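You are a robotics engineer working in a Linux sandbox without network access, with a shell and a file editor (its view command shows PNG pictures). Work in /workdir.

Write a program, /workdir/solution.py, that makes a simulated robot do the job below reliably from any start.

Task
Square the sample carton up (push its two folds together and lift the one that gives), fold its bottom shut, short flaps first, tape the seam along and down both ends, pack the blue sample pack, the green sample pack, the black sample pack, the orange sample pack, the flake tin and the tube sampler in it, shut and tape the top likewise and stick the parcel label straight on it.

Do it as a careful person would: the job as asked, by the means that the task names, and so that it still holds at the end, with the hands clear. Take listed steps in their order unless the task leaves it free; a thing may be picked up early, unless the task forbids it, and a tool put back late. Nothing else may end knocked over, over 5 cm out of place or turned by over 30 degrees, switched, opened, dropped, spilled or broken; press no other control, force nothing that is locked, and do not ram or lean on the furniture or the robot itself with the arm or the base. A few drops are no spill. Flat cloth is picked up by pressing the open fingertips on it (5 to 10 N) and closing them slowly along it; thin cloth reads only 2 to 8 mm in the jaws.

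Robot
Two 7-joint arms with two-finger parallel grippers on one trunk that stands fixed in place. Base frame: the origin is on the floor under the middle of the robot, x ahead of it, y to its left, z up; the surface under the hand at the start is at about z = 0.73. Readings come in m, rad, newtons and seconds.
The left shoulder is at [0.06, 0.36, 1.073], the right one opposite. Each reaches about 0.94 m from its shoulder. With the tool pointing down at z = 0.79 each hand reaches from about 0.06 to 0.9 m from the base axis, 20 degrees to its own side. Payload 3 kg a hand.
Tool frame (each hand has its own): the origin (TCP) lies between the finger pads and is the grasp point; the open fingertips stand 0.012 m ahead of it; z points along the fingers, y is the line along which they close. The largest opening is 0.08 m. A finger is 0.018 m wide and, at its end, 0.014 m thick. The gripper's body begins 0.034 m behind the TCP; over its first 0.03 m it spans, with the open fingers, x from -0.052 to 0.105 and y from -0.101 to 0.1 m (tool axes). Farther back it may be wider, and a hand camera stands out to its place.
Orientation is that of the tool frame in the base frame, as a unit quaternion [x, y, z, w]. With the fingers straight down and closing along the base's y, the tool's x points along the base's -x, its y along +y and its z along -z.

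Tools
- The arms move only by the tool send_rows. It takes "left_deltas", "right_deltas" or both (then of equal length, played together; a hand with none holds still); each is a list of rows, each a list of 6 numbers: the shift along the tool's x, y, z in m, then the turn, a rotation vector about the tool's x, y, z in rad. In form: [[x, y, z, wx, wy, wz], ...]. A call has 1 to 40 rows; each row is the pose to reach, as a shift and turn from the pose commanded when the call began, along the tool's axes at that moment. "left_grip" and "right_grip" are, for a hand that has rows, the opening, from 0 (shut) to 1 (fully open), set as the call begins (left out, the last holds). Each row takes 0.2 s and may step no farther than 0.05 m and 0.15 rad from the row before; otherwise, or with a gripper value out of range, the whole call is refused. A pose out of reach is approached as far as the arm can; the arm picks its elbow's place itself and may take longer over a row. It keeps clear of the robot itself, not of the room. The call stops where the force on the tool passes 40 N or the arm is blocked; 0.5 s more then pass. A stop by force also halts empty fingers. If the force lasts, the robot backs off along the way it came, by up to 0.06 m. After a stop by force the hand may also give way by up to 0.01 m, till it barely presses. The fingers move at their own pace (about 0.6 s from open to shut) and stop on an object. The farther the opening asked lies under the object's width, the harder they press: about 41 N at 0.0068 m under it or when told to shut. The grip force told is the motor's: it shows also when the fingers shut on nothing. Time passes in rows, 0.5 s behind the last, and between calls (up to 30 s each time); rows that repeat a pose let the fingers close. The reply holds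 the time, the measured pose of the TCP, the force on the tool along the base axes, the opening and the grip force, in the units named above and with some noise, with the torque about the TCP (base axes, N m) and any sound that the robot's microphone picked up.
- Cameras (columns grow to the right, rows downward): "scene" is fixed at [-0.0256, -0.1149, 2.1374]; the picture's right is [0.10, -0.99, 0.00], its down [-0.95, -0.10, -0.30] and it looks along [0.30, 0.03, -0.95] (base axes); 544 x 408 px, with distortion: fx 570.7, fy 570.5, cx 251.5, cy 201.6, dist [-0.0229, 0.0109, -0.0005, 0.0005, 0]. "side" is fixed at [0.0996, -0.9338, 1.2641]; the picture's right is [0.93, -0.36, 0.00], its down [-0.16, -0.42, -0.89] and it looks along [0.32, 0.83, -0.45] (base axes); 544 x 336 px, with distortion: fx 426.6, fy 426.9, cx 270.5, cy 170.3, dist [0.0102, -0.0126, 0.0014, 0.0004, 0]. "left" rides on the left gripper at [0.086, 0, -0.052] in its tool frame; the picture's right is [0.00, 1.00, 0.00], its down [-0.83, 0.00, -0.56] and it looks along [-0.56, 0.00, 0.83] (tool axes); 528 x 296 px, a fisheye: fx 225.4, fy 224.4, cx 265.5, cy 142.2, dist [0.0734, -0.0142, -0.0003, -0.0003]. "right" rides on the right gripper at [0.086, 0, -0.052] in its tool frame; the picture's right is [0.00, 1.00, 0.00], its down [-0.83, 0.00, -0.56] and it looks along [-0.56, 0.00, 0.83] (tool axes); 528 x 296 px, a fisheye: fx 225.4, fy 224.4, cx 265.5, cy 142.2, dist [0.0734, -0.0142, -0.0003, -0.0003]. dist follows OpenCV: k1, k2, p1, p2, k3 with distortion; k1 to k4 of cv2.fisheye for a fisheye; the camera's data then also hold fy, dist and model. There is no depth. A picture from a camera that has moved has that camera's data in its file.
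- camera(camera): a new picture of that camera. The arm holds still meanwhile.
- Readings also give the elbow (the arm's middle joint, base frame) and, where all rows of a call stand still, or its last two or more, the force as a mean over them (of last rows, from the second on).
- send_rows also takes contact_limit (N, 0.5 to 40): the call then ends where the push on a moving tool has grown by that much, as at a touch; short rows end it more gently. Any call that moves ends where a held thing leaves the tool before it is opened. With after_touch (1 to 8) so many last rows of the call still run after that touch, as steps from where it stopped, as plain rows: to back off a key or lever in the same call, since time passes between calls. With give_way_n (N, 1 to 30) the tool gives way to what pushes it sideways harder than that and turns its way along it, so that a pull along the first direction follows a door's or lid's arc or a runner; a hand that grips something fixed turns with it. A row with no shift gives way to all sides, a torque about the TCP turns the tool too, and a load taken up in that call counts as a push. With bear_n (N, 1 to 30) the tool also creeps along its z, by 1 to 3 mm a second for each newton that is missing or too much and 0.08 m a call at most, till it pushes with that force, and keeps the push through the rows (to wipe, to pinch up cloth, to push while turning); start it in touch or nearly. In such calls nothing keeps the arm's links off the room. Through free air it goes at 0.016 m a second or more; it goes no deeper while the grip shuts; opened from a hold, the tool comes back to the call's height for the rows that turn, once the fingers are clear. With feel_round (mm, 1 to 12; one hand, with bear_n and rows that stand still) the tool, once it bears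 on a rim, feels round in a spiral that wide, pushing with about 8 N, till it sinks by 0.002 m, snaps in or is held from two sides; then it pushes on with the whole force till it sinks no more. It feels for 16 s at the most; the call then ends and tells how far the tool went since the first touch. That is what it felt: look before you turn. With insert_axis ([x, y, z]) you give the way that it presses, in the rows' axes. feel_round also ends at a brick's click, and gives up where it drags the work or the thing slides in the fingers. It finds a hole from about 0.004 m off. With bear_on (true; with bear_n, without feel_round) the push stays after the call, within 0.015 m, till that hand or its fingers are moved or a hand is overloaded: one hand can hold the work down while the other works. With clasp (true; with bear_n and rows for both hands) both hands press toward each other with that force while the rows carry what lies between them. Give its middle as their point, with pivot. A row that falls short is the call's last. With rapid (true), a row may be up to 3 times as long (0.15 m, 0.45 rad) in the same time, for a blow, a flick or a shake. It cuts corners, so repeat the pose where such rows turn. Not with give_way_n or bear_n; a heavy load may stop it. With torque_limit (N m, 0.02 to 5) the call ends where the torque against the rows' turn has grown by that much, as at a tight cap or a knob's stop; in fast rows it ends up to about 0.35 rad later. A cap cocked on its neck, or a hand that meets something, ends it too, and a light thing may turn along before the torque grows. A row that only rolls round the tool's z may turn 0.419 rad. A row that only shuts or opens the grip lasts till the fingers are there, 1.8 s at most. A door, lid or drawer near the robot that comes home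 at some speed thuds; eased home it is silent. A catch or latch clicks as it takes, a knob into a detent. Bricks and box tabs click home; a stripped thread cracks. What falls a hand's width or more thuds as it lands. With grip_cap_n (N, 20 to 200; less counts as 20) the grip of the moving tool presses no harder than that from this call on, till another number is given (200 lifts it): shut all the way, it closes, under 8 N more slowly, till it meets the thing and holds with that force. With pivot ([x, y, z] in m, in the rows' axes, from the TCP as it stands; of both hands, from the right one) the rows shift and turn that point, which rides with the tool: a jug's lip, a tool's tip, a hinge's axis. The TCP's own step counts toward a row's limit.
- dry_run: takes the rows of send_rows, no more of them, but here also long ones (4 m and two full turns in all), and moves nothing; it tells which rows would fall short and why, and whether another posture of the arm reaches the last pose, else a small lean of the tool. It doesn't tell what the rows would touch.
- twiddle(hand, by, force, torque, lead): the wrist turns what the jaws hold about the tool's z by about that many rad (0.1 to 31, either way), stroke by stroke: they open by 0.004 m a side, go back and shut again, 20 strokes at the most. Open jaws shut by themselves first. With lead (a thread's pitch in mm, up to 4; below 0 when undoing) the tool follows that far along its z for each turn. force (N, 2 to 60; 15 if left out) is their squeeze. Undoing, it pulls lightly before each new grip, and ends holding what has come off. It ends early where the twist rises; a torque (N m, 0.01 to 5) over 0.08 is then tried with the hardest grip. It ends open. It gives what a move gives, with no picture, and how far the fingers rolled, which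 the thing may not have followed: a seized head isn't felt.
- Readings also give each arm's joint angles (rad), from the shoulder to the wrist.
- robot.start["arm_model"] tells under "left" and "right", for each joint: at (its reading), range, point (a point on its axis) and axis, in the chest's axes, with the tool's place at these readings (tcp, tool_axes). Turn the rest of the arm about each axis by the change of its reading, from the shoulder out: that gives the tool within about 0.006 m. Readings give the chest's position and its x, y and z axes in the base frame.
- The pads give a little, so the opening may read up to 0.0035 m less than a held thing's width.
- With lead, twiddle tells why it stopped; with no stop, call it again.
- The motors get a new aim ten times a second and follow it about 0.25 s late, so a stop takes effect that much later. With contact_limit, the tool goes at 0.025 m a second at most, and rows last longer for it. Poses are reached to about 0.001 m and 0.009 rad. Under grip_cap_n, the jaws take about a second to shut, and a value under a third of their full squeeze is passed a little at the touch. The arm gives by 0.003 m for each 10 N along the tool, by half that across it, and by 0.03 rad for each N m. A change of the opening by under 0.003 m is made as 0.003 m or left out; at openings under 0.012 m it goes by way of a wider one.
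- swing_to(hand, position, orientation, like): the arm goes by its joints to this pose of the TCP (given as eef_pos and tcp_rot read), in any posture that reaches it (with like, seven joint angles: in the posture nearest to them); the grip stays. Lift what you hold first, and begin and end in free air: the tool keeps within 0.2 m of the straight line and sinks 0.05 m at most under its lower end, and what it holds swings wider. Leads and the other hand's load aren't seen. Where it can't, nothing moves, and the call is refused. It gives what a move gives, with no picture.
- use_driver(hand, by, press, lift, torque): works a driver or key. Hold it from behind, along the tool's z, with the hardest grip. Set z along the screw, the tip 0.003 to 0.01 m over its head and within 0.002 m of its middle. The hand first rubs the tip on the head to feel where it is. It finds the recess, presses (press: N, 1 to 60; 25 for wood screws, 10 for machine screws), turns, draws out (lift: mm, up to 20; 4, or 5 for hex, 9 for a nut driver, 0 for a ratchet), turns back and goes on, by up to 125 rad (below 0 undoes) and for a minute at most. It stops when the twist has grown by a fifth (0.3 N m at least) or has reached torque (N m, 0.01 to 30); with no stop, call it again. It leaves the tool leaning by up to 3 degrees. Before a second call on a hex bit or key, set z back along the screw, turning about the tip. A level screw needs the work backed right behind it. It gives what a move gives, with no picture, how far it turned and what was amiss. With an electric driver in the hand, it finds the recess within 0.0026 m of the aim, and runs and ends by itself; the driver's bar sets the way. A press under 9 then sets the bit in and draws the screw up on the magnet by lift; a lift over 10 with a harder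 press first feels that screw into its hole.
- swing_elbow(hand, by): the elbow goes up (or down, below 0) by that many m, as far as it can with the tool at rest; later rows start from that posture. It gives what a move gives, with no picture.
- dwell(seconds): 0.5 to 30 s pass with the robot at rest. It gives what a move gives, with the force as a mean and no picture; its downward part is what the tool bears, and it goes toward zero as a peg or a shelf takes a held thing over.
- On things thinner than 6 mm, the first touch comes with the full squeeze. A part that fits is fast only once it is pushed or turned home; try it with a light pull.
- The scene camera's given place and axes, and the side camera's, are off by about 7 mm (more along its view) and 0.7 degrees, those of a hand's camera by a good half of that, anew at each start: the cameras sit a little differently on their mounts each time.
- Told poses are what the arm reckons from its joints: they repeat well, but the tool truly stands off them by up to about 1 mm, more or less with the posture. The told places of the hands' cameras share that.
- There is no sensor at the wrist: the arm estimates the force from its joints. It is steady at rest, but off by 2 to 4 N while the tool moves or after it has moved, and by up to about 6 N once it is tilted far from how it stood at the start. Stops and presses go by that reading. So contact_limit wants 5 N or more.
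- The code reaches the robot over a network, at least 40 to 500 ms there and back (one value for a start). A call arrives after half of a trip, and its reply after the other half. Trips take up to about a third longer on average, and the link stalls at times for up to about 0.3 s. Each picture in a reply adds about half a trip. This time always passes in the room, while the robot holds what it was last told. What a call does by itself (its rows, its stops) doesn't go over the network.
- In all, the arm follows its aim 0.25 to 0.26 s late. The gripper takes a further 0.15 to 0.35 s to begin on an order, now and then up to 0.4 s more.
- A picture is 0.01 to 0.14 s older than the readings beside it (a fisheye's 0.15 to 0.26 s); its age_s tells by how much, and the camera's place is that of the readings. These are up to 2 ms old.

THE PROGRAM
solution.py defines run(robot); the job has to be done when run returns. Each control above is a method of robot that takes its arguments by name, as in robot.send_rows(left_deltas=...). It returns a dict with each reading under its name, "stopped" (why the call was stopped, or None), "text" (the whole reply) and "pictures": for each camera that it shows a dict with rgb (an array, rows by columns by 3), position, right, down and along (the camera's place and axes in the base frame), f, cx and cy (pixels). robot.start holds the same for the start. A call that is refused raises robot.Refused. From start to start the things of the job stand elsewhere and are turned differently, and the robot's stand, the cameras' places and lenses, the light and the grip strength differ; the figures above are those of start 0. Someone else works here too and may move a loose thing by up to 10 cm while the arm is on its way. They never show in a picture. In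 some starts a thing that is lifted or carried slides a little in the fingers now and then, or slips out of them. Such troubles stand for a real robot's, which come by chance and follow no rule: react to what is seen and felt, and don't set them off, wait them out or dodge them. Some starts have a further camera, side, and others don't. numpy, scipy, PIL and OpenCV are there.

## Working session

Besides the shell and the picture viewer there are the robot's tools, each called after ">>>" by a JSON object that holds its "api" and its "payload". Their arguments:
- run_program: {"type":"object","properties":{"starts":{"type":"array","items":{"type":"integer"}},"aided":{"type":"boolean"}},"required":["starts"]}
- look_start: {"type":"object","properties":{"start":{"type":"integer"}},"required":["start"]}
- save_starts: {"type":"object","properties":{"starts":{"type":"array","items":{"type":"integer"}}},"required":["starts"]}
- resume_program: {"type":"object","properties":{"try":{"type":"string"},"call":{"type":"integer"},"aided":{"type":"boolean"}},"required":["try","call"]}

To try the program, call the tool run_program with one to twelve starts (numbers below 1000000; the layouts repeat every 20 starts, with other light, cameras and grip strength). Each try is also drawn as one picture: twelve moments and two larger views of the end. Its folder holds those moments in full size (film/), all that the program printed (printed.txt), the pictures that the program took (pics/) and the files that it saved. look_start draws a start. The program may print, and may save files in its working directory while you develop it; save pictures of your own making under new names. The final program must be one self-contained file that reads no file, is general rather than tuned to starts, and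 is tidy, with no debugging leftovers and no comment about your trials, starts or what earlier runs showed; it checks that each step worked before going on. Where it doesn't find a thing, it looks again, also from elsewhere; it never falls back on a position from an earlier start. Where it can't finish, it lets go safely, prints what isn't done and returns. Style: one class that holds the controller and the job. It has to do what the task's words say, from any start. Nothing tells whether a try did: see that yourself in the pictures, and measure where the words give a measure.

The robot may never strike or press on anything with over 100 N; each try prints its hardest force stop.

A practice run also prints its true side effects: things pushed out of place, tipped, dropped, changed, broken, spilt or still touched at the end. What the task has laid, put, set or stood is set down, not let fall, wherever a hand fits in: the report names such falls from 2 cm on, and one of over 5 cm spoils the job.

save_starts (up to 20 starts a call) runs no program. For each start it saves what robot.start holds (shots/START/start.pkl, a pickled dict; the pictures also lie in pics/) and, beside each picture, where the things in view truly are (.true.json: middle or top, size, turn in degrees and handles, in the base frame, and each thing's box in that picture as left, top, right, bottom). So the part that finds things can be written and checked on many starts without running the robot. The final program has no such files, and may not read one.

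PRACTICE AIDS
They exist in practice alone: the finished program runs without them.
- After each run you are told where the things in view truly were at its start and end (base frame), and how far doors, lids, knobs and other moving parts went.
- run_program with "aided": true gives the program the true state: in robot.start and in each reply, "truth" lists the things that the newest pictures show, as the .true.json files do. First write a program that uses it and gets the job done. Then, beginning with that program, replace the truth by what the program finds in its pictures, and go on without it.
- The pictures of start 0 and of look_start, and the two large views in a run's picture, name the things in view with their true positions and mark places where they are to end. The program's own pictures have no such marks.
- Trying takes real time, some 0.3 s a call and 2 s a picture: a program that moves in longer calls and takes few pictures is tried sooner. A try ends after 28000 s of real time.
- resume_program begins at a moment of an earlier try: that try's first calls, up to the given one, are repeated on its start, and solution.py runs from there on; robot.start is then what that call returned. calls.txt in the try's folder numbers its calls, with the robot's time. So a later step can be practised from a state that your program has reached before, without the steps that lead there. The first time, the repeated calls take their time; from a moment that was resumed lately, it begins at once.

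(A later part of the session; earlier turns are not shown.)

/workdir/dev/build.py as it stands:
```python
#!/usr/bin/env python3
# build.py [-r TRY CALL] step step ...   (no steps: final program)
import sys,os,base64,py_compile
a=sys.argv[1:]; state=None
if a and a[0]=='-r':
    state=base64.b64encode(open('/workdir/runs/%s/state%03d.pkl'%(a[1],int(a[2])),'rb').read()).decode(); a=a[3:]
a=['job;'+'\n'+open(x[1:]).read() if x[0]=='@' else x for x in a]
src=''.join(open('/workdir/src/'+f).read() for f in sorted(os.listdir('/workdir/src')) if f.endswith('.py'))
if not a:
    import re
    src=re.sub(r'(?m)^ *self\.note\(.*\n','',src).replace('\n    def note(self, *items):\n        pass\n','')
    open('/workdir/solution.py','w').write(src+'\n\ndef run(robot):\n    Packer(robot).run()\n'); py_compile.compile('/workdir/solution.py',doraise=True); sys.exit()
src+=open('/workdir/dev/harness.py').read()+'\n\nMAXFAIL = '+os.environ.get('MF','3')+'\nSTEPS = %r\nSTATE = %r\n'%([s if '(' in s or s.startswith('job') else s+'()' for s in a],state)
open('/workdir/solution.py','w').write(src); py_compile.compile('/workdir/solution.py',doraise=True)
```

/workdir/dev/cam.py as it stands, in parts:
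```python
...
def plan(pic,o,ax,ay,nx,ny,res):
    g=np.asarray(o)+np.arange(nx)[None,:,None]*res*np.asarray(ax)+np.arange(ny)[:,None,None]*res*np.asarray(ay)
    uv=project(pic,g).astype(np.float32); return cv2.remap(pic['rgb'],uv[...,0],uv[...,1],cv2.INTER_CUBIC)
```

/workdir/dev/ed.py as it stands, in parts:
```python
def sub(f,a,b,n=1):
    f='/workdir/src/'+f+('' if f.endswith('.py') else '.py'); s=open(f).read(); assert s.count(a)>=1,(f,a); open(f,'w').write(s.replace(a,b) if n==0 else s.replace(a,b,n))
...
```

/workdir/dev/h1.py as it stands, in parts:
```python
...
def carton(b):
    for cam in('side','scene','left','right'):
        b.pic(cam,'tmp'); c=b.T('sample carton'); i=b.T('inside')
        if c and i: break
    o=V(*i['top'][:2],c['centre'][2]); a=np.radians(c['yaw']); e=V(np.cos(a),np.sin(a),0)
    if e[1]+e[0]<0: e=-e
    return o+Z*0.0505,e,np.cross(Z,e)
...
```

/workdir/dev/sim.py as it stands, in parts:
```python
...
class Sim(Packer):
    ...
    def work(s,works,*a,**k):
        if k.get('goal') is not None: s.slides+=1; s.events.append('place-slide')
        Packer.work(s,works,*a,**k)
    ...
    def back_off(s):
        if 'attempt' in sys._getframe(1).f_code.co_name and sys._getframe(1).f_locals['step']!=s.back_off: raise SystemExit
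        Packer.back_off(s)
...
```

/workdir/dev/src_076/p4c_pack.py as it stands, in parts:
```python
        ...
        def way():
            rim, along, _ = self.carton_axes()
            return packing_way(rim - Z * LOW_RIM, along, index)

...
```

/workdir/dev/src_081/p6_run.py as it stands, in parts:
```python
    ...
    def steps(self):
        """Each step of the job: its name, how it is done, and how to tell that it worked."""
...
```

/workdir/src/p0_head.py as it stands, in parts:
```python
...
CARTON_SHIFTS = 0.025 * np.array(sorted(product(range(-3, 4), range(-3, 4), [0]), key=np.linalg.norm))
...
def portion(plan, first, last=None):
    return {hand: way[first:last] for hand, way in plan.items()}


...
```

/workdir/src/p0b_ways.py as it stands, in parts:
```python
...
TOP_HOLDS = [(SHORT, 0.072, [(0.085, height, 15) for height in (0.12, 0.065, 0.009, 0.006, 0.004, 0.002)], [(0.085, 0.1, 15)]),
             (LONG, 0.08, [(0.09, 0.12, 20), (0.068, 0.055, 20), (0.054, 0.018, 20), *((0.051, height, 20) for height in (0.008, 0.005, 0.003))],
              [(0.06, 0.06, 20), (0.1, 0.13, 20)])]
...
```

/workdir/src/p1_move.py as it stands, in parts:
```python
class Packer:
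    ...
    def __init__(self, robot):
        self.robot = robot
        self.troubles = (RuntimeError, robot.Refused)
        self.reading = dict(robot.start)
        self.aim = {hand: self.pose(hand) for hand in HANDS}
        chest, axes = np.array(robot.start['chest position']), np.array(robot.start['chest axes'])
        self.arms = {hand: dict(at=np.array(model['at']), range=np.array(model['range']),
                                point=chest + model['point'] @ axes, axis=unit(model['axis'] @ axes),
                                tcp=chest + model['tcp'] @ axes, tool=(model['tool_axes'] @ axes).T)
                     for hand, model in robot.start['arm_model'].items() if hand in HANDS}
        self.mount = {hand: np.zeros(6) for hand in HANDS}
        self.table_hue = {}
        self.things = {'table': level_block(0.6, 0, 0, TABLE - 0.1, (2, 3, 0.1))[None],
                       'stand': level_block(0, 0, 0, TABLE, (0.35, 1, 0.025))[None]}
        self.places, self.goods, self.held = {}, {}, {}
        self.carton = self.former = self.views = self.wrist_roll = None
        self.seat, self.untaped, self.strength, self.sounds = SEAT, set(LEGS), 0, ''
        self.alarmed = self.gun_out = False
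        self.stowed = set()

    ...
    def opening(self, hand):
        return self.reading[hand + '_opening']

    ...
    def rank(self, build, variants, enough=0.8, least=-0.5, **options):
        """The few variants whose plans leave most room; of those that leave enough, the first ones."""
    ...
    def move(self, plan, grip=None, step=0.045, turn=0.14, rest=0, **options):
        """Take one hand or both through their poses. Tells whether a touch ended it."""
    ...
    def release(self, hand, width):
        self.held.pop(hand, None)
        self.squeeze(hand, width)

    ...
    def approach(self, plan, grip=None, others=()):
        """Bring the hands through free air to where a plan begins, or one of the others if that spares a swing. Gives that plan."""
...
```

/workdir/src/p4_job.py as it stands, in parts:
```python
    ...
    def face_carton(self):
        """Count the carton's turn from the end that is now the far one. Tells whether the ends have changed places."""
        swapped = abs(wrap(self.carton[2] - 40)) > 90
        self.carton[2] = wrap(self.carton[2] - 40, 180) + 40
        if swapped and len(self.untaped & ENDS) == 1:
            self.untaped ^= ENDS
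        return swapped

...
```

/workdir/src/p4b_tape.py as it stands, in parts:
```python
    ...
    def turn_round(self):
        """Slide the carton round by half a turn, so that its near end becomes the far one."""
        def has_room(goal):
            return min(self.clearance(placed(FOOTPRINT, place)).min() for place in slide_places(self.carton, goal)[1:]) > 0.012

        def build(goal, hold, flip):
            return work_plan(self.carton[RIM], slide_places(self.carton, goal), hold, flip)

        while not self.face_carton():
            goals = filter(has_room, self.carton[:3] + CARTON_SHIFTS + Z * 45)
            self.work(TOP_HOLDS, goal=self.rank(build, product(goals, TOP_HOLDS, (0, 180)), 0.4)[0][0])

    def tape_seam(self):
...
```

```bash
cd /workdir; cat src/p4c_pack.py src/p6_run.py; cat dev/harness.py
```

```text
    # ------------------------------------------------------------------ packing

    def see_goods(self, index):
        """Look for the goods that are still to be packed: on the board, and the next one also toward the carton."""
        self.goods = {}
        for attempt in range(6):
            around, distance = self.places['board'] - Y * 0.07 * attempt, 0.33 + 0.02 * attempt
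            views = self.look({'left': vec(*around[:2], TABLE)}, (110, 145, 180), -30, distance)
            for item in GOODS[index:index + 1] if attempt else GOODS[index:][::-1]:
                self.goods[item[0]] = self.find_goods(views, item, around, 0.75 * distance)
            if self.goods[GOODS[index][0]] is not None:
                return
        self.stowed.add(GOODS[index][0])
        raise RuntimeError(f'the {GOODS[index][0]} was not found outside the carton')

    def finger_rooms(self, index):
        """For each shift of one of the goods: how far it and the fingers beside it would stay from the others and the board."""
        name, (length, width, _), *_ = GOODS[index]
        x, y, yaw, level = self.goods[name]
        outline = [*product(np.linspace(-0.44, 0.44, 7) * length, (-0.38 * width, 0.38 * width), [0]),
                   *product((-0.012, 0.012), np.linspace(-1, 1, 9) * (width / 2 + 0.023), [0])]
        blocks = [level_block(*self.goods[other], size) for other, size, *_ in GOODS[index + 1:] if self.goods[other] is not None]
        points = vec(x, y, level + 0.008) + outline @ spin(Z, -yaw) + GOODS_SHIFTS[:, None]
        return distances(points, np.array([*blocks, level_block(*self.places['board'], TABLE, BOARD)])).min(1)

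    def draw_goods(self, hand, top, shift):
        """Press lightly on the top of one of the goods and draw it aside."""
        self.move({hand: [shifted(top, Z * 0.018)]}, 0.014, 0.03, rest=2)
        self.move({hand: [top]}, step=0.002, contact_limit=5)
        self.shift(hand, Z * -0.0012)
        self.shift(hand, shift, step=0.004, rest=1)
        self.shift(hand, Z * 0.06, step=0.02)

    def grip_gently(self, hand, width, press):
        """The goods crush in a full grip, or when the jaws meet them at speed: close on them in small steps."""
        for spare in (0.0064, 0.0032, 0):
            self.squeeze(hand, width - press + spare)
        return self.reading[hand + '_grip_force'] > 1.5

    def take_goods(self, index):
        """Look at one of the goods from over it, take it and lift it."""
        def grip(hand, turn, *heights):
            x, y, yaw, level = self.goods[name]
            return {hand: raised(hand, gripping(vec(x, y, level + size[2] - BITE), heading(yaw + turn)), *heights)}

        name, size, *_, press = item = GOODS[index]
        for _ in range(7):
            if self.goods.get(name) is None:
                self.see_goods(index)
            known = self.goods[name]
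            turns = sorted((0, 180), key=lambda turn: abs(wrap(known[2] + turn - 135)))
            hand, turn = self.rank(lambda *variant: grip(*variant, 0.13, 0, 0.22), product(HANDS, turns), 0.3)[0]
            self.approach(grip(hand, turn, 0.13, 0, 0.22), 0.08)
            place = self.goods[name] = self.find_goods([self.picture(hand)], item, known, 0.12)
            if place is None:
                continue
            place[2] = known[2] + wrap(place[2] - known[2], 180)
            if np.linalg.norm(place[:2] - known[:2]) > 0.025 or abs(place[2] - known[2]) > 15:
                continue
            rooms = self.finger_rooms(index)
            if rooms[0] < 0.001:
                shift = GOODS_SHIFTS[np.minimum(rooms, 0.005).argmax()]
                self.draw_goods(hand, *grip(hand, turn, BITE)[hand], shift)
                place[:2] += shift[:2]
                continue
            way, self.goods[name] = grip(hand, turn, 0.032, 0, 0.022, 0.1, 0.22)[hand], None
            self.move({hand: way[:1]}, size[1] + 0.018, 0.03, rest=1)
            self.move({hand: way[1:2]}, step=0.005, contact_limit=8)
            if self.aim[hand][0][2] < way[1][0][2] + 0.006 and self.grip_gently(hand, size[1], press):
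                self.held[hand] = name
                self.stowed.discard(name)
                self.move({hand: way[2:3]}, step=0.008)
                self.move({hand: way[3:]}, step=0.03)
                return
            self.squeeze(hand, size[1] + 0.018)
            self.move({hand: way[2:4]})
        raise RuntimeError(f'the {name} could not be taken')

    def over_stack(self, index):
        """Bring a hand over a stack and make sure of the carton's place. Gives that hand and its way down."""
        def build(hand, side):
            return {hand: packing_way(self.carton, index, side)}

        sides = sorted((1, -1), key=lambda side: -side * heading(self.carton[2])[0])
        hand, side = self.rank(build, product(self.held or HANDS, sides), 0.3)[0]
        self.approach(build(hand, side))
        self.carton = self.former = self.confirm_carton([hand])
        return hand, build(hand, side)[hand]

    def pack(self, index):
        """Put one of the goods on its stack, at a place where the flaps do not hang over the other goods."""
        if not self.held:
            self.slide_for(packing_stages, OPEN_HOLDS, self.off_goods)
            self.take_goods(index)
        hand, way = self.over_stack(index)
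        self.move({hand: way[1:2]}, step=0.03, rest=1)
        self.move({hand: way[2:]}, step=0.005, contact_limit=7)
        self.note('short', self.pose(hand)[0] - way[-1][0])
        self.stowed.add(self.held[hand])
        self.release(hand, GOODS[index][1][1] + 0.013)
        self.move({hand: way[2::-1]}, step=0.025)

    def is_packed(self, index):
        """Look into the carton for one of the goods."""
        if self.held:
            return False
        self.over_stack(index)
        return self.find_goods(self.views, GOODS[index], self.carton, 0.075, TABLE + 2 * CARD + PACK[2] * (index // 2)) is not None

    # ------------------------------------------------------------------ labelling

    def choose_roll(self):
        """How far the hand that pinches the label is rolled, for its wrist to stay within reach."""
        self.wrist_roll, = self.rank(partial(label_pinch, self.places['label']), zip(LABEL_ROLLS), 0.4)[0]
        return self.wrist_roll

    def take_label(self):
        """Look at the label on its feeder, pinch its free end and peel it off."""
        for attempt in range(3):
            around = vec(*self.places['label'][:2], TABLE + FEEDER)
            place = self.find_label(self.look({'right': around}, (270, 225, 180), -25, 0.22 + 0.08 * attempt), around, 0.12)
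            if place is not None:
                break
        else:
            raise RuntimeError('the label was not found')
        self.places['label'] = place
        plan = label_pinch(place, self.choose_roll())
        self.approach(plan, 0.04)
        self.move(portion(plan, 1, 2), step=0.02, rest=1)
        self.move(portion(plan, 2, 3), step=0.008, rest=1)
        self.move(portion(plan, 3, 4), step=0.005, rest=1)
        self.squeeze('right', 0)
        self.move(portion(plan, 4), step=0.008)
        if self.find_label([self.picture('right')], place, 0.03) is not None:
            raise RuntimeError('the label was not caught')
        self.held['right'] = 'label'

    def lay_label(self):
        """Set the label's hanging end on the carton's top beside the seam, and lay the rest down after it."""
        if not self.held:
            self.slide_for(partial(label_stages, self.choose_roll()), TOP_HOLDS)
            self.take_label()
        self.see_carton()
        plan = self.begin(partial(label_arc, self.carton, self.wrist_roll), LAYS)
        self.confirm_carton(['right'])
        self.move(portion(plan, 1, 2), step=0.02, rest=5)
        self.move(portion(plan, 2, 3), step=0.005, rest=2)
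        self.move(portion(plan, 3, -1), step=0.008)
        self.move(portion(plan, -1), step=0.002, contact_limit=6)
        self.release('right', 0.014)
        self.shift('right', self.aim['right'][1][:, 2] * -0.07, step=0.006)
        self.see_carton()

    def label_on_carton(self):
        """Place and turn of the label in the last views of the carton, or None."""
        return self.find_label(self.views, self.carton, 0.09, LOW_RIM + CARD, self.carton[2])

    def press_label(self):
        """Press the label down from end to end with the fingertips."""
        def build(hand, turn):
            ways = [pressing(vec(x, y, TABLE + LOW_RIM + CARD) + heading(yaw) * ahead, heading(yaw + turn), 0, 1) for ahead in (0.04, 0, -0.04)]
            return {hand: [ways[0][0]] + [way[1] for way in ways]}

        place = self.label_on_carton()
        if place is None:
            raise RuntimeError('the label was not found on the carton')
        x, y, yaw = place
        (hand, way), = self.begin(build, product(HANDS[::-1], (180, 0)), 0.035).items()
        for pose in way[1:]:
            self.move({hand: [shifted(pose, Z * 0.03), pose]}, step=0.02)
            self.bear(hand, 8)
            self.shift(hand, Z * 0.035, step=0.01)
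        self.see_carton()

    def is_labelled(self):
        place = self.label_on_carton()
        return place is not None and abs(wrap(place[2] - self.carton[2], 180)) < 6

    # ------------------------------------------------------------------ the job

    def steps(self):
        """Each step of the job: its name, how it is done, and how to tell that it worked."""
        def flaps_between(flaps, low, high):
            return lambda: low < self.carton[flaps].min() and self.carton[flaps].max() < high

        return [
            ('finding the things', self.survey, lambda: self.carton is not None),
            ('squaring the carton up', self.square_up, lambda: self.carton[CORNER] > 75),
            ('standing it up', self.stand_up, lambda: len(self.carton) > RIM),
            ('spreading the long bottom flaps', self.spread_long_flaps, flaps_between(LONG, -135, -25)),
            ('folding the short bottom flaps', self.fold_short_flaps, flaps_between(SHORT, 45, 135)),
            ('folding the long bottom flaps', self.fold_long_flaps, flaps_between(LONG, 25, 135)),
            ('taping the bottom', self.tape_seam, self.is_taped),
            ('turning the carton over', self.turn_over, lambda: self.carton[RIM] < WALL + FLAP / 2),
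            ('spreading the long top flaps', self.spread_long_flaps, flaps_between(LONG, -135, -25)),
            ('spreading the short top flaps', self.spread_short_flaps, flaps_between(SHORT, -135, -25)),
            *((f'packing the {name}', partial(self.pack, index), partial(self.is_packed, index)) for index, (name, *_) in enumerate(GOODS)),
            ('shutting the top', self.fold_top, flaps_between(LONG, 25, 135)),
            ('taping the top', self.tape_seam, self.is_taped),
            ('laying the label on', self.lay_label, lambda: self.label_on_carton() is not None),
            ('pressing the label down straight', self.press_label, self.is_labelled)]

    def back_off(self):
        """Bring the hands clear, one after the other lest they lift the carton, and put the gun back. An idle hand opens."""
        self.aim = {hand: self.pose(hand) for hand in HANDS}
        for hand, pose in list(self.aim.items()):
            away = unit((pose[0] - self.aim[OTHER[hand]][0]) * (1, 1, 0)) * 0.008 - pose[1][:, 2] * 0.015
            with suppress(*self.troubles):
                self.move({hand: raised(hand, shifted(pose, away), 0, 0.06)}, None if hand in self.held else min(self.opening(hand) + 0.015, 0.08), 0.01)
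        for action in (self.put_gun_back, *(partial(self.park, hand) for hand in HANDS)):
            with suppress(*self.troubles):
                action()

    def attempt(self, name, step, worked):
        """Do a step till it has worked. After a trouble, back off and look at the carton anew."""
        for _ in range(4):
            try:
                self.put_gun_back()
                step()
            except self.troubles as trouble:
                print(f'Trouble in {name}: {trouble}')
                self.note('TROUBLE', name, trouble)
                self.back_off()
                if self.carton is not None:
                    with suppress(*self.troubles):
                        self.see_carton()
            with suppress(*self.troubles):
                if worked():
                    return True
        return False

    def run(self):
        steps = self.steps()
        while steps and self.attempt(*steps[0]):
            del steps[0]
        self.back_off()
        print('Not done: ' + ', '.join(name for name, *_ in steps) if steps else 'The parcel is packed, taped and labelled.')


import base64, os, sys, pickle, time, traceback
np.set_printoptions(precision=4, suppress=True, linewidth=220)


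class Dev(Packer):
    count = 0
    tries = 2

    def attempt(self, name, step, worked):
        def checked():
            ok = worked()
            if not ok:
                self.note('NOT WORKED', name); Dev.misses = getattr(Dev, 'misses', 0) + 1
                if Dev.misses > MAXFAIL: raise SystemExit('too many misses')
            return ok
        return Packer.attempt(self, name, step, checked)

    def back_off(self):
        Dev.fails = getattr(Dev, 'fails', 0) + 1
        if Dev.fails > MAXFAIL: raise SystemExit('too many troubles')
        Packer.back_off(self)

    split = 0

    def move(self, plan, grip=None, step=0.045, turn=0.14, rest=0, **options):
        if not self.split or options or step > 0.0085:
            return Packer.move(self, plan, grip, step, turn, rest, **options)
        rows = filled({hand: [self.aim[hand], *way] + [way[-1]] * rest for hand, way in plan.items()}, step, turn)
        for first in range(0, len(rows[next(iter(plan))]), self.split):
            Packer.move(self, portion(rows, first, first + self.split), grip, step * 1.01, turn * 1.01)

    def note(self, *items):
        with open('log.txt', 'a') as f:
            print(*[round(float(i), 3) if isinstance(i, (float, np.floating)) else i for i in items], file=f)

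    def call(self, control, **a):
        before = {h: (self.joints(h), self.aim[h]) for h in HANDS}
        try:
            reply = Packer.call(self, control, **a)
        except self.robot.Refused as e:
            self.note('   REFUSED', control, e)
            raise
        self.count += 1
        if control == 'send_rows' and not reply['stopped']:
            for h in HANDS:
                if len(a.get(h + '_deltas', [])) > 3: pickle.dump((h, *before[h], a[h + '_deltas'], self.joints(h)), open('ik.pkl', 'ab'))
        f, names = sys._getframe(1), []
        while f and f.f_code.co_name not in ('run', 'attempt') and len(names) < 3:
            if f.f_code.co_name not in ('move', 'shift', '<listcomp>'): names.append(f.f_code.co_name)
            f = f.f_back
        odd = [l for l in reply.get('text', '').split('\n') if l and not l.startswith(('t:', 'left_', 'right_', 'chest', 'taken', 'right joints', 'left joints', 'truth', 'stops so far'))]
        hands = [h for h in HANDS if h + '_deltas' in a or a.get('hand') == h or abs(self.force(h)).max() > 8]
        self.note('#%d %.0fs %s %s' % (self.count, self.reading['t'], '<'.join(names), a.get('camera', '')),
                  *['%s p%s F%s o%.4f' % (h[0], self.pose(h)[0].round(4), self.force(h).round(1), self.opening(h)) + (' g%.0f M%s' % (self.reading[h + '_grip_force'], (vec(*self.reading[h + '_moment']) @ self.pose(h)[1]).round(2)) if self.held.get(h) == 'gun' else '') for h in hands], ' / '.join(odd)[:260])
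        if control == 'camera':
            self.shots = getattr(self, 'shots', []) + [dict(n=self.count, name=a['camera'], pic=reply['pictures'][a['camera']], opening={h: self.opening(h) for h in HANDS},
                                                            truth=reply.get('truth'), mount=dict(self.mount), hue=dict(self.table_hue))]
            pickle.dump(self.shots[-1], open('shot%03d.pkl' % self.count, 'wb')); self.shots = []
        T = {t['name']: t for t in reply.get('truth') or []}
        old = getattr(self, 'ang', None); old = old if isinstance(old, dict) else {}
        ang = {''.join(w[0].upper() if w in ('bottom', 'top') else w[0] for w in n.split()[2:4]): round(t['now']) for n, t in sorted(T.items()) if 'now' in t and 'carton' in n}
        if 'sample carton' in T: ang['c'] = '%s,%s,%s' % (T['sample carton']['centre'], T['sample carton']['yaw'], T['sample carton']['tilt'])
        if 'sample carton inside' in T: ang['in'] = T['sample carton inside']['top']
        for n, t in T.items():
            if 'gun' in n and self.held.get('right') == 'gun' and control == 'camera': ang['gun'] = '%s,%s,%s,inhand%s' % (t['centre'], t['yaw'], t['tilt'], ((vec(*t['handles'][0]) - self.pose('right')[0]) @ self.pose('right')[1]).round(4))
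        for t in reply.get('truth') or []:
            if t['name'] in ('sample pack', 'flake tin', 'tube sampler') and self.goods and (names[:1] == ['squeeze'] or names[:1] == ['bear']):
                rim, al, ac = self.carton_axes(); d = vec(*t['centre']) - rim
                if np.hypot(*d[:2]) < 0.14: ang['%s%d%+d' % (t['name'][-4:], round((d[2] + 0.086) / 0.023), np.sign(d @ al))] = '%.3f,%.3f,%.3f,y%.0f,t%d' % (d @ al, d @ ac, t['centre'][2], wrap(t['yaw'] - self.carton[2], 180), t['tilt'])
            if t['name'] == 'parcel label' and t['centre'][1] > -0.45: ang['label'] = '%s,%s,%s' % (t['centre'], t['yaw'], t['tilt'])
        new = {k: v for k, v in ang.items() if old.get(k) != v and k != 'bw'}
        if new: self.note('      T', *['%s=%s' % (k, str(v).replace(' ', '')) for k, v in new.items()])
        self.ang = {**old, **ang}
        return reply


def run(robot):
    job = Dev(robot) if STATE is None else Dev.__new__(Dev)
    if STATE is not None:
        job.__dict__.update(pickle.loads(base64.b64decode(STATE)))
        job.robot = robot
        d = job.__dict__
        if 'standing' in d:
            d['carton'] = d['former'] = np.r_[d.pop('standing'), d['rim_height']]; d.pop('radii', None)
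        if abs(robot.start['t'] - job.reading['t']) > 3:
            job.reading.update(robot.start); job.aim = {h: job.pose(h) for h in HANDS}
        job.troubles = (RuntimeError, robot.Refused)
        for k, v in dict(goods={}, held={}, untaped=set(LEGS), sounds='', views=None, alarmed=False, strength=22, gun_out=False, stowed=set()).items(): d.setdefault(k, v)
    def save():
        state = {k: v for k, v in job.__dict__.items() if k not in ('robot', 'troubles', 'views')}
        state['reading'] = {k: v for k, v in job.reading.items() if k not in ('pictures', 'truth')}
        pickle.dump(state, open('state%03d.pkl' % job.count, 'wb'))

    todo = []
    for name in STEPS:
        if name[0].isdigit():
            a, _, b = name.rstrip('()').partition('-'); todo += list(range(int(a), int(b or a) + 1))
        else: todo.append(name)
    for name in todo:
        t0 = time.process_time(); ok = True
        title = '%d %s' % (name, job.steps()[name][0]) if isinstance(name, int) else name[:40].replace('\n', ' ')
        job.note('==== ' + title)
        try:
            if isinstance(name, int): ok = job.attempt(*job.steps()[name])
            else: exec(name if name.startswith('job') else 'job.' + name, dict(globals(), job=job))
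        except BaseException:
            e = sys.exc_info(); print('CRASH', repr(e[1]), [(f.name, f.lineno) for f in traceback.extract_tb(e[2])][1:]); job.note('FAILED', repr(e[1])); ok = False
        save()
        job.note('==== end', title, ok, 'call', job.count, 'cpu', time.process_time() - t0)
        if not ok: print('FAILED', title, 'call', job.count); break
    else: print('done: call', job.count, 't=%.0f' % job.reading['t'])
```

```bash
cd /workdir; cat dev/sim.py; cat dev/sum.sh; cat dev/lv.sh
```

```text
# offline kinematic stand-in: python3 dev/sim.py [-v] [-s a-b] layout...   (layouts >= 100 are random)
import sys,pickle,os,time
os.environ['OMP_NUM_THREADS']=os.environ['OPENBLAS_NUM_THREADS']='1'
exec(compile(''.join(open('/workdir/src/'+f).read() for f in sorted(os.listdir('/workdir/src')) if f.endswith('.py')),'src','exec'))
np.set_printoptions(precision=3,suppress=True,linewidth=220)
NAMES=['g0','g1','g2']+['h%d'%i for i in range(len(HAND_BALLS)-3)]+['a%d'%i for i in range(len(ARM_BALLS))]+['upper','elbow']
L=pickle.load(open('/workdir/dev/L.pkl','rb'))
def layout(k):
    if k<100: return L[k%20]['carton'].copy(),{n:v.copy() for n,v in L[k%20]['places'].items()}
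    r=np.random.default_rng(k); u=r.uniform
    x,y=u(0.38,0.65),u(-0.05,0.12); b=vec(x+u(-0.01,0.01),y+u(0.245,0.265),u(-4,4))
    grip=vec(max(x+u(-0.09,0.02),0.305),y+u(-0.39,-0.355),0); gy=u(-10,10); disc=grip+spin(Z,gy)@(DISC-(0.044,0,0))
    c=vec(x+u(-0.02,0.04),y,-90+u(-13,15),2)
    if k%10==4: c=vec(x+0.08,y-0.12,-180+u(-5,5),2)
    return c,dict(board=b,gun=vec(*disc[:2],gy),label=vec(x+u(0,0.05),min(y+u(-0.535,-0.505),grip[1]-0.13),u(-7,5)),leaflet=vec(b[0]+u(0.21,0.245),y+u(-0.05,0.11),u(-10,12)))
class Refused(Exception): pass
class Bot:
    Refused=Refused
    def __init__(s,k): s.start=pickle.load(open(f'/workdir/shots/{k%20}/start.pkl','rb'))
class Sim(Packer):
    verbose=False
    def setup(s,k):
        s.true_carton,s.true=layout(k); s.q={h:s.joints(h) for h in HANDS}; s.cmd={h:s.pose(h) for h in HANDS}; s.worst={}; s.events=[]; s.secs=0
        b=s.true['board']; R=spin(Z,wrap(b[2],180))
        s.true_goods={n[0]:np.r_[(vec(*b[:2],0)+R@(dx,dy,0))[:2],yaw+wrap(b[2],180),TABLE+BOARD[2]] for n,(dx,dy,yaw) in zip(GOODS,((-0.131,-0.052,90),(-0.043,-0.052,90),(0.045,-0.052,90),(0.133,-0.052,90),(-0.08,0.07,0),(0.07,0.07,0)))}
    def where(s):
        f,n=sys._getframe(1),[]
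        while f and f.f_code.co_name not in('attempt','main'):
            if f.f_code.co_name not in('move','shift','<listcomp>','call','check','where','note','rank','<lambda>','<dictcomp>','set'): n.append(f.f_code.co_name)
            f=f.f_back
        return '<'.join(n[:3])
    def note(s,*it):
        if it[0]=='rank' and s.where().split('<')[0]!='best' and it[2][0]<0.25: s.events.append('rank %.2f %s'%(it[2][0],s.where()))
        if it[0]=='places': s.events.append('%s %s %.2f'%('place' if it[3]>0.35 else 'LOW place',it[2],it[3])) if it[3]<0.63 else 0
        if it[0]=='TROUBLE': s.events.append('TROUBLE %s'%it[2])
        if s.verbose: print('    ',*it)
    def check(s):
        b={h:s.balls(h,s.q[h][None])[0] for h in HANDS}
        g=np.linalg.norm(b['left'][:,None]-b['right'][None],axis=2)-s.radii('right')-s.radii('left')[:,None]; i,j=np.unravel_index(g.argmin(),g.shape)
        found=[('arms',g.min(),NAMES[i]+'-'+NAMES[j])]
        for h in HANDS:
            lo,hi=s.arms[h]['range'].T; sl=np.minimum(s.q[h]-lo,hi-s.q[h]); sl[[0,1,2,4,5,6]]=1; found.append(('joint',sl.min()/10,h[0]+str(sl.argmin()+1)))
            things=s.things
            for n,bl in things.items():
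                s.things={n:bl}; g=s.clearance(b[h])-s.radii(h); s.things=things
                if n=='table' or (n=='gun' and h=='right' and 'gun' in s.where()): g=g[6:]*0+1 if n=='gun' else np.r_[1,1,1,g[3:]]
                found.append(('thing',g.min(),h[0]+NAMES[g.argmin()]+'-'+n))
        found.append(('thing',(np.linalg.norm((b['right'][:3]-SHOULDERS['right'])[:,:2],axis=1)-SHOULDER_GIRTH-s.radii('right')[:3]).min(),'own shoulder'))
        for kind,v,t in found:
            if v<s.worst.get(kind,(9,))[0]: s.worst[kind]=(v,t,s.where())
    def set(s,h,q):
        s.q[h]=q; at,R,_,_=s.forward(h,q[None])
        s.reading.update({h+'_joint angles':q,h+'_eef_pos':at[0],h+'_tcp_rot':Rotation.from_matrix(R[0]).as_quat()})
    def ik(s,h,p,a,q):
        lo,hi=s.arms[h]['range'].T
        for _ in range(25):
            at,R,pts,lines=s.forward(h,q[None]); e=np.r_[p-at[0],0.3*rotvec(a@R[0].T)]
            if np.linalg.norm(e)<2e-4: break
            J=np.c_[np.cross(lines[0],at[0]-pts[0]),0.3*lines[0]].T
            for _ in range(2):
                d=J.T@np.linalg.solve(J@J.T+1e-4*np.eye(6),e); J[:,(q+d<lo)|(q+d>hi)]*=1e-3
            q=np.clip(q+d*min(1,0.3/abs(d).max()),lo,hi)
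        return q,np.linalg.norm(e)
    def call(s,control,**a):
        text,stopped='',None
        if control in('send_rows','dry_run'):
            hands=[h for h in HANDS if h+'_deltas' in a]; base=dict(s.cmd); q=dict(s.q)
            for i in range(len(a[hands[0]+'_deltas'])):
                for h in hands:
                    d=np.array(a[h+'_deltas'][i]); goal=(base[h][0]+base[h][1]@d[:3],base[h][1]@Rotation.from_rotvec(d[3:]).as_matrix())
                    q[h],e=s.ik(h,*goal,q[h])
                    if control=='send_rows': s.set(h,q[h]); s.cmd[h]=goal
                    if e>0.003:
                        text='out of reach, fall short row %d'%(i+1)
                        if control=='send_rows': s.cmd[h]=s.pose(h); s.events.append('short %s %.3f %s'%(h,e,s.where()))
                if control=='send_rows':
                    s.secs+=0.2
                    if i%2==0 or i==len(a[hands[0]+'_deltas'])-1: s.check()
                if text: break
            if control=='dry_run': return dict(text=text)
            for h in hands:
                if h+'_grip' in a:
                    w=a[h+'_grip']*0.08; s.reading[h+'_opening']=w or (0.022 if 'gun' in s.where() else 0.003); s.reading[h+'_grip_force']=float(os.environ.get('G',22)) if not w else 5
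            if 'contact_limit' in a and 'feel_roller' in s.where():
                stopped='the force on the tool changed'; h='right'; s.set(h,s.ik(h,s.cmd[h][0]+Z*0.022,s.cmd[h][1],s.q[h])[0]); s.cmd[h]=s.pose(h)
            if 'contact_limit' in a and 'feel_far_end' in s.where():
                stopped='the force on the tool changed'; h='right'; s.set(h,s.ik(h,s.cmd[h][0]+s.carton_axes()[1]*0.0265,s.cmd[h][1],s.q[h])[0]); s.cmd[h]=s.pose(h)
            s.sounds+='snap' if os.environ.get('NORIP') and 'roll_on_wall' in s.where() and s.pose('right')[0]@heading(s.carton[2])<s.carton[:3]*(1,1,0)@heading(s.carton[2]) else 'rip snap'
        elif control=='swing_to':
            h=a['hand']; s.set(h,s.ik(h,vec(*a['position']),Rotation.from_quat(a['orientation']).as_matrix(),vec(*a['like']))[0]); s.cmd[h]=s.pose(h); s.check(); s.events.append(('HELD ' if h in s.held else '')+'swing '+h[0]); s.secs+=3
        elif control=='swing_elbow':
            h=a['hand']; p,R=s.pose(h); s.set(h,s.solve(h,p[None],R[None],s.q[h][None],True)[0][0]); s.check()
        if s.verbose: print('  ',control,s.where(),*[s.pose(h)[0] for h in HANDS],text)
        return dict(text=text,stopped=stopped)
    slides=0
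    def work(s,works,*a,**k):
        if k.get('goal') is not None: s.slides+=1; s.events.append('place-slide')
        Packer.work(s,works,*a,**k)
    def picture(s,hand): return dict(name=hand)
    def find_flat_carton(s,*a): return s.true_carton
    def fit(s,views,measure,shape,start,*a,**k): return start.copy(),1
    def seek(s,views,measure,shape,start,*a,**k): return start.copy()
    def find_board(s,*a): return s.true['board']
    def find_leaflet(s,*a): return s.true['leaflet']
    def find_gun(s,*a): return s.places.get('gun',s.true['gun']).copy()
    def find_label(s,views,around,reach,height=FEEDER,yaw=0):
        return s.carton[:3].copy() if height!=FEEDER else None if reach<0.05 else s.true['label']
    def find_goods(s,views,item,*a): return s.true_goods[item[0]].copy()
    def values_at(s,views,measure,points): return np.zeros(points.shape[:-1]),None
    def sees_tape(s): return 'turn_over' not in s.where()
    def back_off(s):
        if 'attempt' in sys._getframe(1).f_code.co_name and sys._getframe(1).f_locals['step']!=s.back_off: raise SystemExit
        Packer.back_off(s)
    def see_droop(s): pass
def main(k,first,last):
    s=Sim(Bot(k)); s.setup(k); out=[]; t0=time.process_time()
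    for i,step in enumerate(s.steps()):
        if i>last: break
        s.worst,s.events=({},[]); s.verbose=VERBOSE and i>=first
        try: ok=s.attempt(*step)
        except SystemExit: ok=False
        bad=['%s %.0f %s %s'%(kind,v*1000,t,w) for kind,(v,t,w) in s.worst.items() if v<LIMIT[kind]]
        ev=[e for e in dict.fromkeys(s.events) if SHOW or not e.startswith(('swing','place'))]
        if i>=first and (bad or ev): out.append('  %d: %s'%(i,'; '.join(ev+bad)))
        if i>=first-1: pickle.dump({a:b for a,b in s.__dict__.items() if a not in('robot','troubles')},open('/tmp/sim_%d_%d.pkl'%(k,i),'wb'))
        if not ok: break
    return '## %d %s cpu %.0f slides %d\n'%(k,'ok' if ok else 'FAILED %d'%i,time.process_time()-t0,s.slides)+''.join(o+'\n' for o in out)
def state(k,i):
    s=Sim(Bot(k)); s.__dict__.update(pickle.load(open('/tmp/sim_%d_%d.pkl'%(k,i),'rb'))); return s
def detail(f,plan,laden=False):
    tr={}
    for h,way in plan.items():
        room,post,t=f.rate(h,[way],SEEDS,laden); room=room.min(0); q=post[0]; o=[]; tr[h]=t[:,0]; lo,hi=f.arms[h]['range'].T
        for (p,a) in way:
            q,sl=f.solve(h,p[None],a[None],q,False); sl=np.where(sl,f.freedom(h,q),-2); b=f.balls(h,q)[0]; g=f.clearance(b)-f.radii(h,laden)
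            o.append('%.2fq%d/%s:%.0f'%(sl[0],np.minimum(q[0]-lo,hi-q[0]).argmin()+1,NAMES[g.argmin()],g.min()*1000))
        print('  ',h,round(room[0],2),' '.join(o))
    if len(tr)==2:
        o=[]
        for l,r in zip(tr['left'],tr['right']):
            g=np.linalg.norm(l[:,None]-r[None],axis=2)-f.radii('right',laden)-f.radii('left')[:,None]; a,b=np.unravel_index(g.argmin(),g.shape); o.append('%s-%s:%.0f'%(NAMES[a],NAMES[b],g.min()*1000))
        print('   ',*o)
LIMIT=dict(arms=0.002,thing=-0.002,joint=0.002); VERBOSE=SHOW=False
if __name__=='__main__' and sys.argv[0].endswith('sim.py'):
    a=sys.argv[1:]; first,last=0,99
    VERBOSE='-v' in a; SHOW='-p' in a; a=[x for x in a if x not in('-v','-p')]
    if a[0]=='-s': first,last=map(int,a[1].split('-')); a=a[2:]
    ks=[k for x in a for k in range(int(x.split('-')[0]),int(x.split('-')[-1])+1)]
    from multiprocessing import Pool
    with Pool(2) as p:
        for r in p.imap(partial(main,first=first,last=last),ks): print(r,end='',flush=True)
#!/bin/bash
n=${1:-$(ls /workdir/runs | tail -1 | cut -d_ -f1)}
for d in /workdir/runs/${n}_*; do echo "## $(basename $d) $(grep '^==== end' $d/log.txt | tail -1 | cut -c9-70) $(stat -c %y $d/log.txt | cut -c12-16)"; grep "TROUBLE\|NOT WORKED\|FAILED\|REFUSED" $d/log.txt | grep -v "^FAILED SystemExit" | sed 's/ (the readings.*//; s/; the commanded.*//' | cut -c1-150; done
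#!/bin/bash
# lv.sh RUN [from-pattern] [n lines] [cut]
grep -v "picture<\|elbow" /workdir/runs/$1/log.txt | sed -e "s/ o0\.0[0-9]*//g" -e 's/  */ /g' -e 's/\[ /[/g' -e 's/ \]/]/g' | awk -v p="${2:-====}" 'f||$0~p{f=1;print}' | head -${3:-60} | cut -c1-${4:-220}
```

```bash
cd /workdir; (time G=22 python3 dev/sim.py -v -s 0-6 5) 2>&1 | tail -60 | cut -c1-260
```

```text
   send_rows hold_shut<tape_seam [ 0.302 -0.146  0.968] [0.383 0.083 1.186] 
   send_rows hold_shut<tape_seam [ 0.302 -0.146  0.959] [0.383 0.083 1.186] 
   send_rows hold_shut<tape_seam [ 0.302 -0.146  0.95 ] [0.383 0.083 1.186] 
   send_rows hold_shut<tape_seam [ 0.302 -0.146  0.941] [0.383 0.083 1.186] 
   send_rows hold_shut<tape_seam [ 0.302 -0.146  0.932] [0.383 0.083 1.186] 
   send_rows bear<hold_shut<tape_seam [ 0.302 -0.146  0.932] [0.383 0.083 1.186] 
     seam [ 0.328 -0.075 70.    90.    90.    90.    90.    90.     0.181] -0.015 -0.015 0.0
     seam [ 0.328 -0.075 70.    90.    90.    90.    90.    90.     0.181]
   send_rows feel_roller<tape_seam [ 0.302 -0.146  0.932] [0.402 0.002 1.121] 
   send_rows feel_roller<tape_seam [ 0.302 -0.146  0.932] [0.402 0.002 1.103] 
     roller 0.00019818775259720922
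   send_rows roll<feel_roller<tape_seam [ 0.302 -0.146  0.932] [0.388 0.096 1.115] 
   send_rows roll<roll_on_wall<tape_seam [ 0.302 -0.146  0.932] [0.389 0.099 1.026] 
   send_rows roll<roll_on_wall<tape_seam [ 0.302 -0.146  0.932] [0.378 0.068 1.027] 
   send_rows roll<roll_on_wall<tape_seam [ 0.302 -0.146  0.932] [0.377 0.065 1.082] 
   send_rows roll<tape_seam [ 0.302 -0.146  0.932] [0.368 0.04  1.099] 
   send_rows roll<tape_seam [ 0.302 -0.146  0.932] [ 0.352 -0.002  1.099] 
   send_rows stand_back<tape_seam [0.302 0.054 1.082] [ 0.352 -0.002  1.099] 
   swing_to swing<park<stand_back [0.42 0.6  1.14] [ 0.352 -0.002  1.099] 
   send_rows swing<park<stand_back [0.42 0.5  1.1 ] [ 0.352 -0.002  1.099] 
   send_rows roll<tape_seam [0.42 0.5  1.1 ] [ 0.272 -0.223  1.071] 
   send_rows roll<tape_seam [0.42 0.5  1.1 ] [ 0.26  -0.256  1.066] 
     rank (90, 25, -1) [0.135 0.199 0.163 0.054]
     rank (90, 25, -1) [0.753 0.371 0.3  ]
   swing_to swing<approach<begin [0.314 0.104 1.14 ] [ 0.26  -0.256  1.066] 
   send_rows swing<approach<begin [0.314 0.004 1.022] [ 0.26  -0.256  1.066] 
   send_rows approach<begin<lean_on [0.314 0.004 1.022] [ 0.26  -0.256  1.066] 
   send_rows hold_shut<tape_seam [0.314 0.004 0.962] [ 0.26  -0.256  1.066] 
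   send_rows hold_shut<tape_seam [0.314 0.004 0.931] [ 0.26  -0.256  1.066] 
   send_rows bear<hold_shut<tape_seam [0.314 0.004 0.931] [ 0.26  -0.256  1.066] 
   send_rows roll<tape_seam [0.314 0.004 0.931] [ 0.245 -0.298  1.056] 
   send_rows roll<roll_on_wall<tape_seam [0.314 0.004 0.931]## 5 ok cpu 34 slides 1
  1: arms -2 h16-a2 swing<approach<begin
  6: LOW place [ 0.328 -0.075 70.   ] 0.17; LOW place [ 0.328 -0.075 70.   ] -0.19; rank 0.20 best_for_gun<take_gun<tape_seam; rank -0.23 lean_on<tape_seam; rank -0.19 begin<lean_on<tape_seam; rank 0.14 lean_on<tape_seam; arms -21 a0-g2 stand_back<tape_seam; j
 [ 0.228 -0.342  0.996] 
   send_rows roll<roll_on_wall<tape_seam [0.314 0.004 0.931] [ 0.232 -0.332  1.001] 
   send_rows roll<roll_on_wall<tape_seam [0.314 0.004 0.931] [ 0.23  -0.337  0.943] 
   send_rows roll<tape_seam [0.314 0.004 0.931] [ 0.244 -0.299  0.992] 
   send_rows roll<tape_seam [0.314 0.004 0.931] [ 0.244 -0.301  1.012] 
   send_rows roll<tape_seam [0.314 0.004 0.931] [ 0.248 -0.288  1.171] 
   send_rows stand_back<tape_seam [0.314 0.204 1.081] [ 0.248 -0.288  1.171] 
   swing_to swing<park<stand_back [0.42 0.6  1.14] [ 0.248 -0.288  1.171] 
   send_rows swing<park<stand_back [0.42 0.5  1.1 ] [ 0.248 -0.288  1.171] 
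   send_rows glide<approach<put_gun_back [0.42 0.5  1.1 ] [ 0.385 -0.398  1.107] 
   send_rows put_gun_back<tape_seam [0.42 0.5  1.1 ] [ 0.385 -0.398  0.787] 
   send_rows put_gun_back<tape_seam [0.42 0.5  1.1 ] [ 0.385 -0.398  0.755] 
   send_rows squeeze<release<put_gun_back [0.42 0.5  1.1 ] [ 0.385 -0.398  0.755] 
   send_rows put_gun_back<tape_seam [0.42 0.5  1.1 ] [ 0.38  -0.398  0.755] 
   send_rows put_gun_back<tape_seam [0.42 0.5  1.1 ] [ 0.38  -0.398  0.8  ] 
     rank (120,) [ 0.956  1.     1.    -1.497]
   send_rows glide<approach<begin [0.264 0.034 1.111] [ 0.264 -0.185  1.111] 
     elbow [[ 0.512 -0.593  0.432  2.487  0.252  1.214 -0.26 ]] [[ 0.82  -0.543  0.167  2.493  0.093  1.187 -0.119]]
   swing_elbow lift_elbows<glide<approach [0.264 0.034 1.111] [ 0.264 -0.185  1.111] 
     elbow [ 0.82  -0.543  0.167  2.493  0.093  1.187 -0.119]
     carton [ 0.328 -0.075 70.    90.    90.    90.    90.    90.     0.181] 1
     carton [ 0.328 -0.075 70.    90.    45.    80.    45.    80.     0.181] 1

real	0m34.370s
user	0m33.521s
sys	0m0.671s
```

```bash
cd /workdir; cp -r src dev/src_c19; cat > /tmp/e.py <<'EOF'
exec(open('/workdir/dev/ed.py').read())
sub('p4b_tape.py','''        while not self.face_carton():
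            goals = filter(has_room, self.carton[:3] + CARTON_SHIFTS + Z * 45)
            self.work(TOP_HOLDS, goal=self.rank(build, product(goals, TOP_HOLDS, (0, 180)), 0.4)[0][0])
''','''        for _ in range(7):
            if self.face_carton():
                return
            goals = filter(has_room, self.carton[:3] + CARTON_SHIFTS + Z * 45)
            self.work(TOP_HOLDS, goal=self.rank(build, product(goals, TOP_HOLDS, (0, 180)), 0.4)[0][0])
        raise RuntimeError('the carton did not turn round')
''')
sub('p4c_pack.py','''                self.held[hand] = name
''','''                self.held[hand], self.way_back = name, way[:0:-1]
''')
sub('p4c_pack.py','''        self.held['right'] = 'label'
''','''        self.held['right'], self.way_back = 'label', plan['right'][:2:-1]
''')
sub('p1_move.py','self.carton = self.former = self.views = self.wrist_roll = None','self.carton = self.former = self.views = self.wrist_roll = self.way_back = None')
sub('p6_run.py','''    def attempt(self, name, step, worked):''','''    def let_go(self):
        """Set down what a hand still holds where it was taken."""
        for hand in [hand for hand, thing in self.held.items() if thing != 'gun']:
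            self.move(portion(self.approach({hand: self.way_back}), 1), step=0.005, contact_limit=7)
            self.release(hand, min(self.opening(hand) + 0.015, 0.08))

    def attempt(self, name, step, worked):''')
sub('p6_run.py','''            del steps[0]
        self.back_off()
''','''            del steps[0]
        with suppress(*self.troubles):
            self.let_go()
        self.back_off()
''')
EOF
python3 /tmp/e.py; (time NORIP=1 G=22 python3 dev/sim.py -p -s 6-7 3 13) 2>&1 | tail -20 | cut -c1-900
```

```text
## 3 ok cpu 29 slides 6
  6: place [ 0.504  0.    30.   ] 0.62; place-slide; place [  0.529   0.025 -10.   ] 0.62
  7: place [  0.454  -0.025 -20.   ] 0.48; place-slide
## 13 ok cpu 29 slides 6
  6: place [ 0.5    0.062 30.   ] 0.62; place-slide; place [0.5   0.062 0.   ] 0.62
  7: place [  0.45    0.037 -20.   ] 0.53; place-slide

real	0m30.120s
user	0m58.684s
sys	0m0.395s
```

```bash
cd /workdir; MF=6 python3 dev/build.py 0-19; (nice -n 19 sh -c 'G=22 python3 dev/sim.py 0-19 > /tmp/sim22.txt 2>&1' &)
```

```text
(no output)
```

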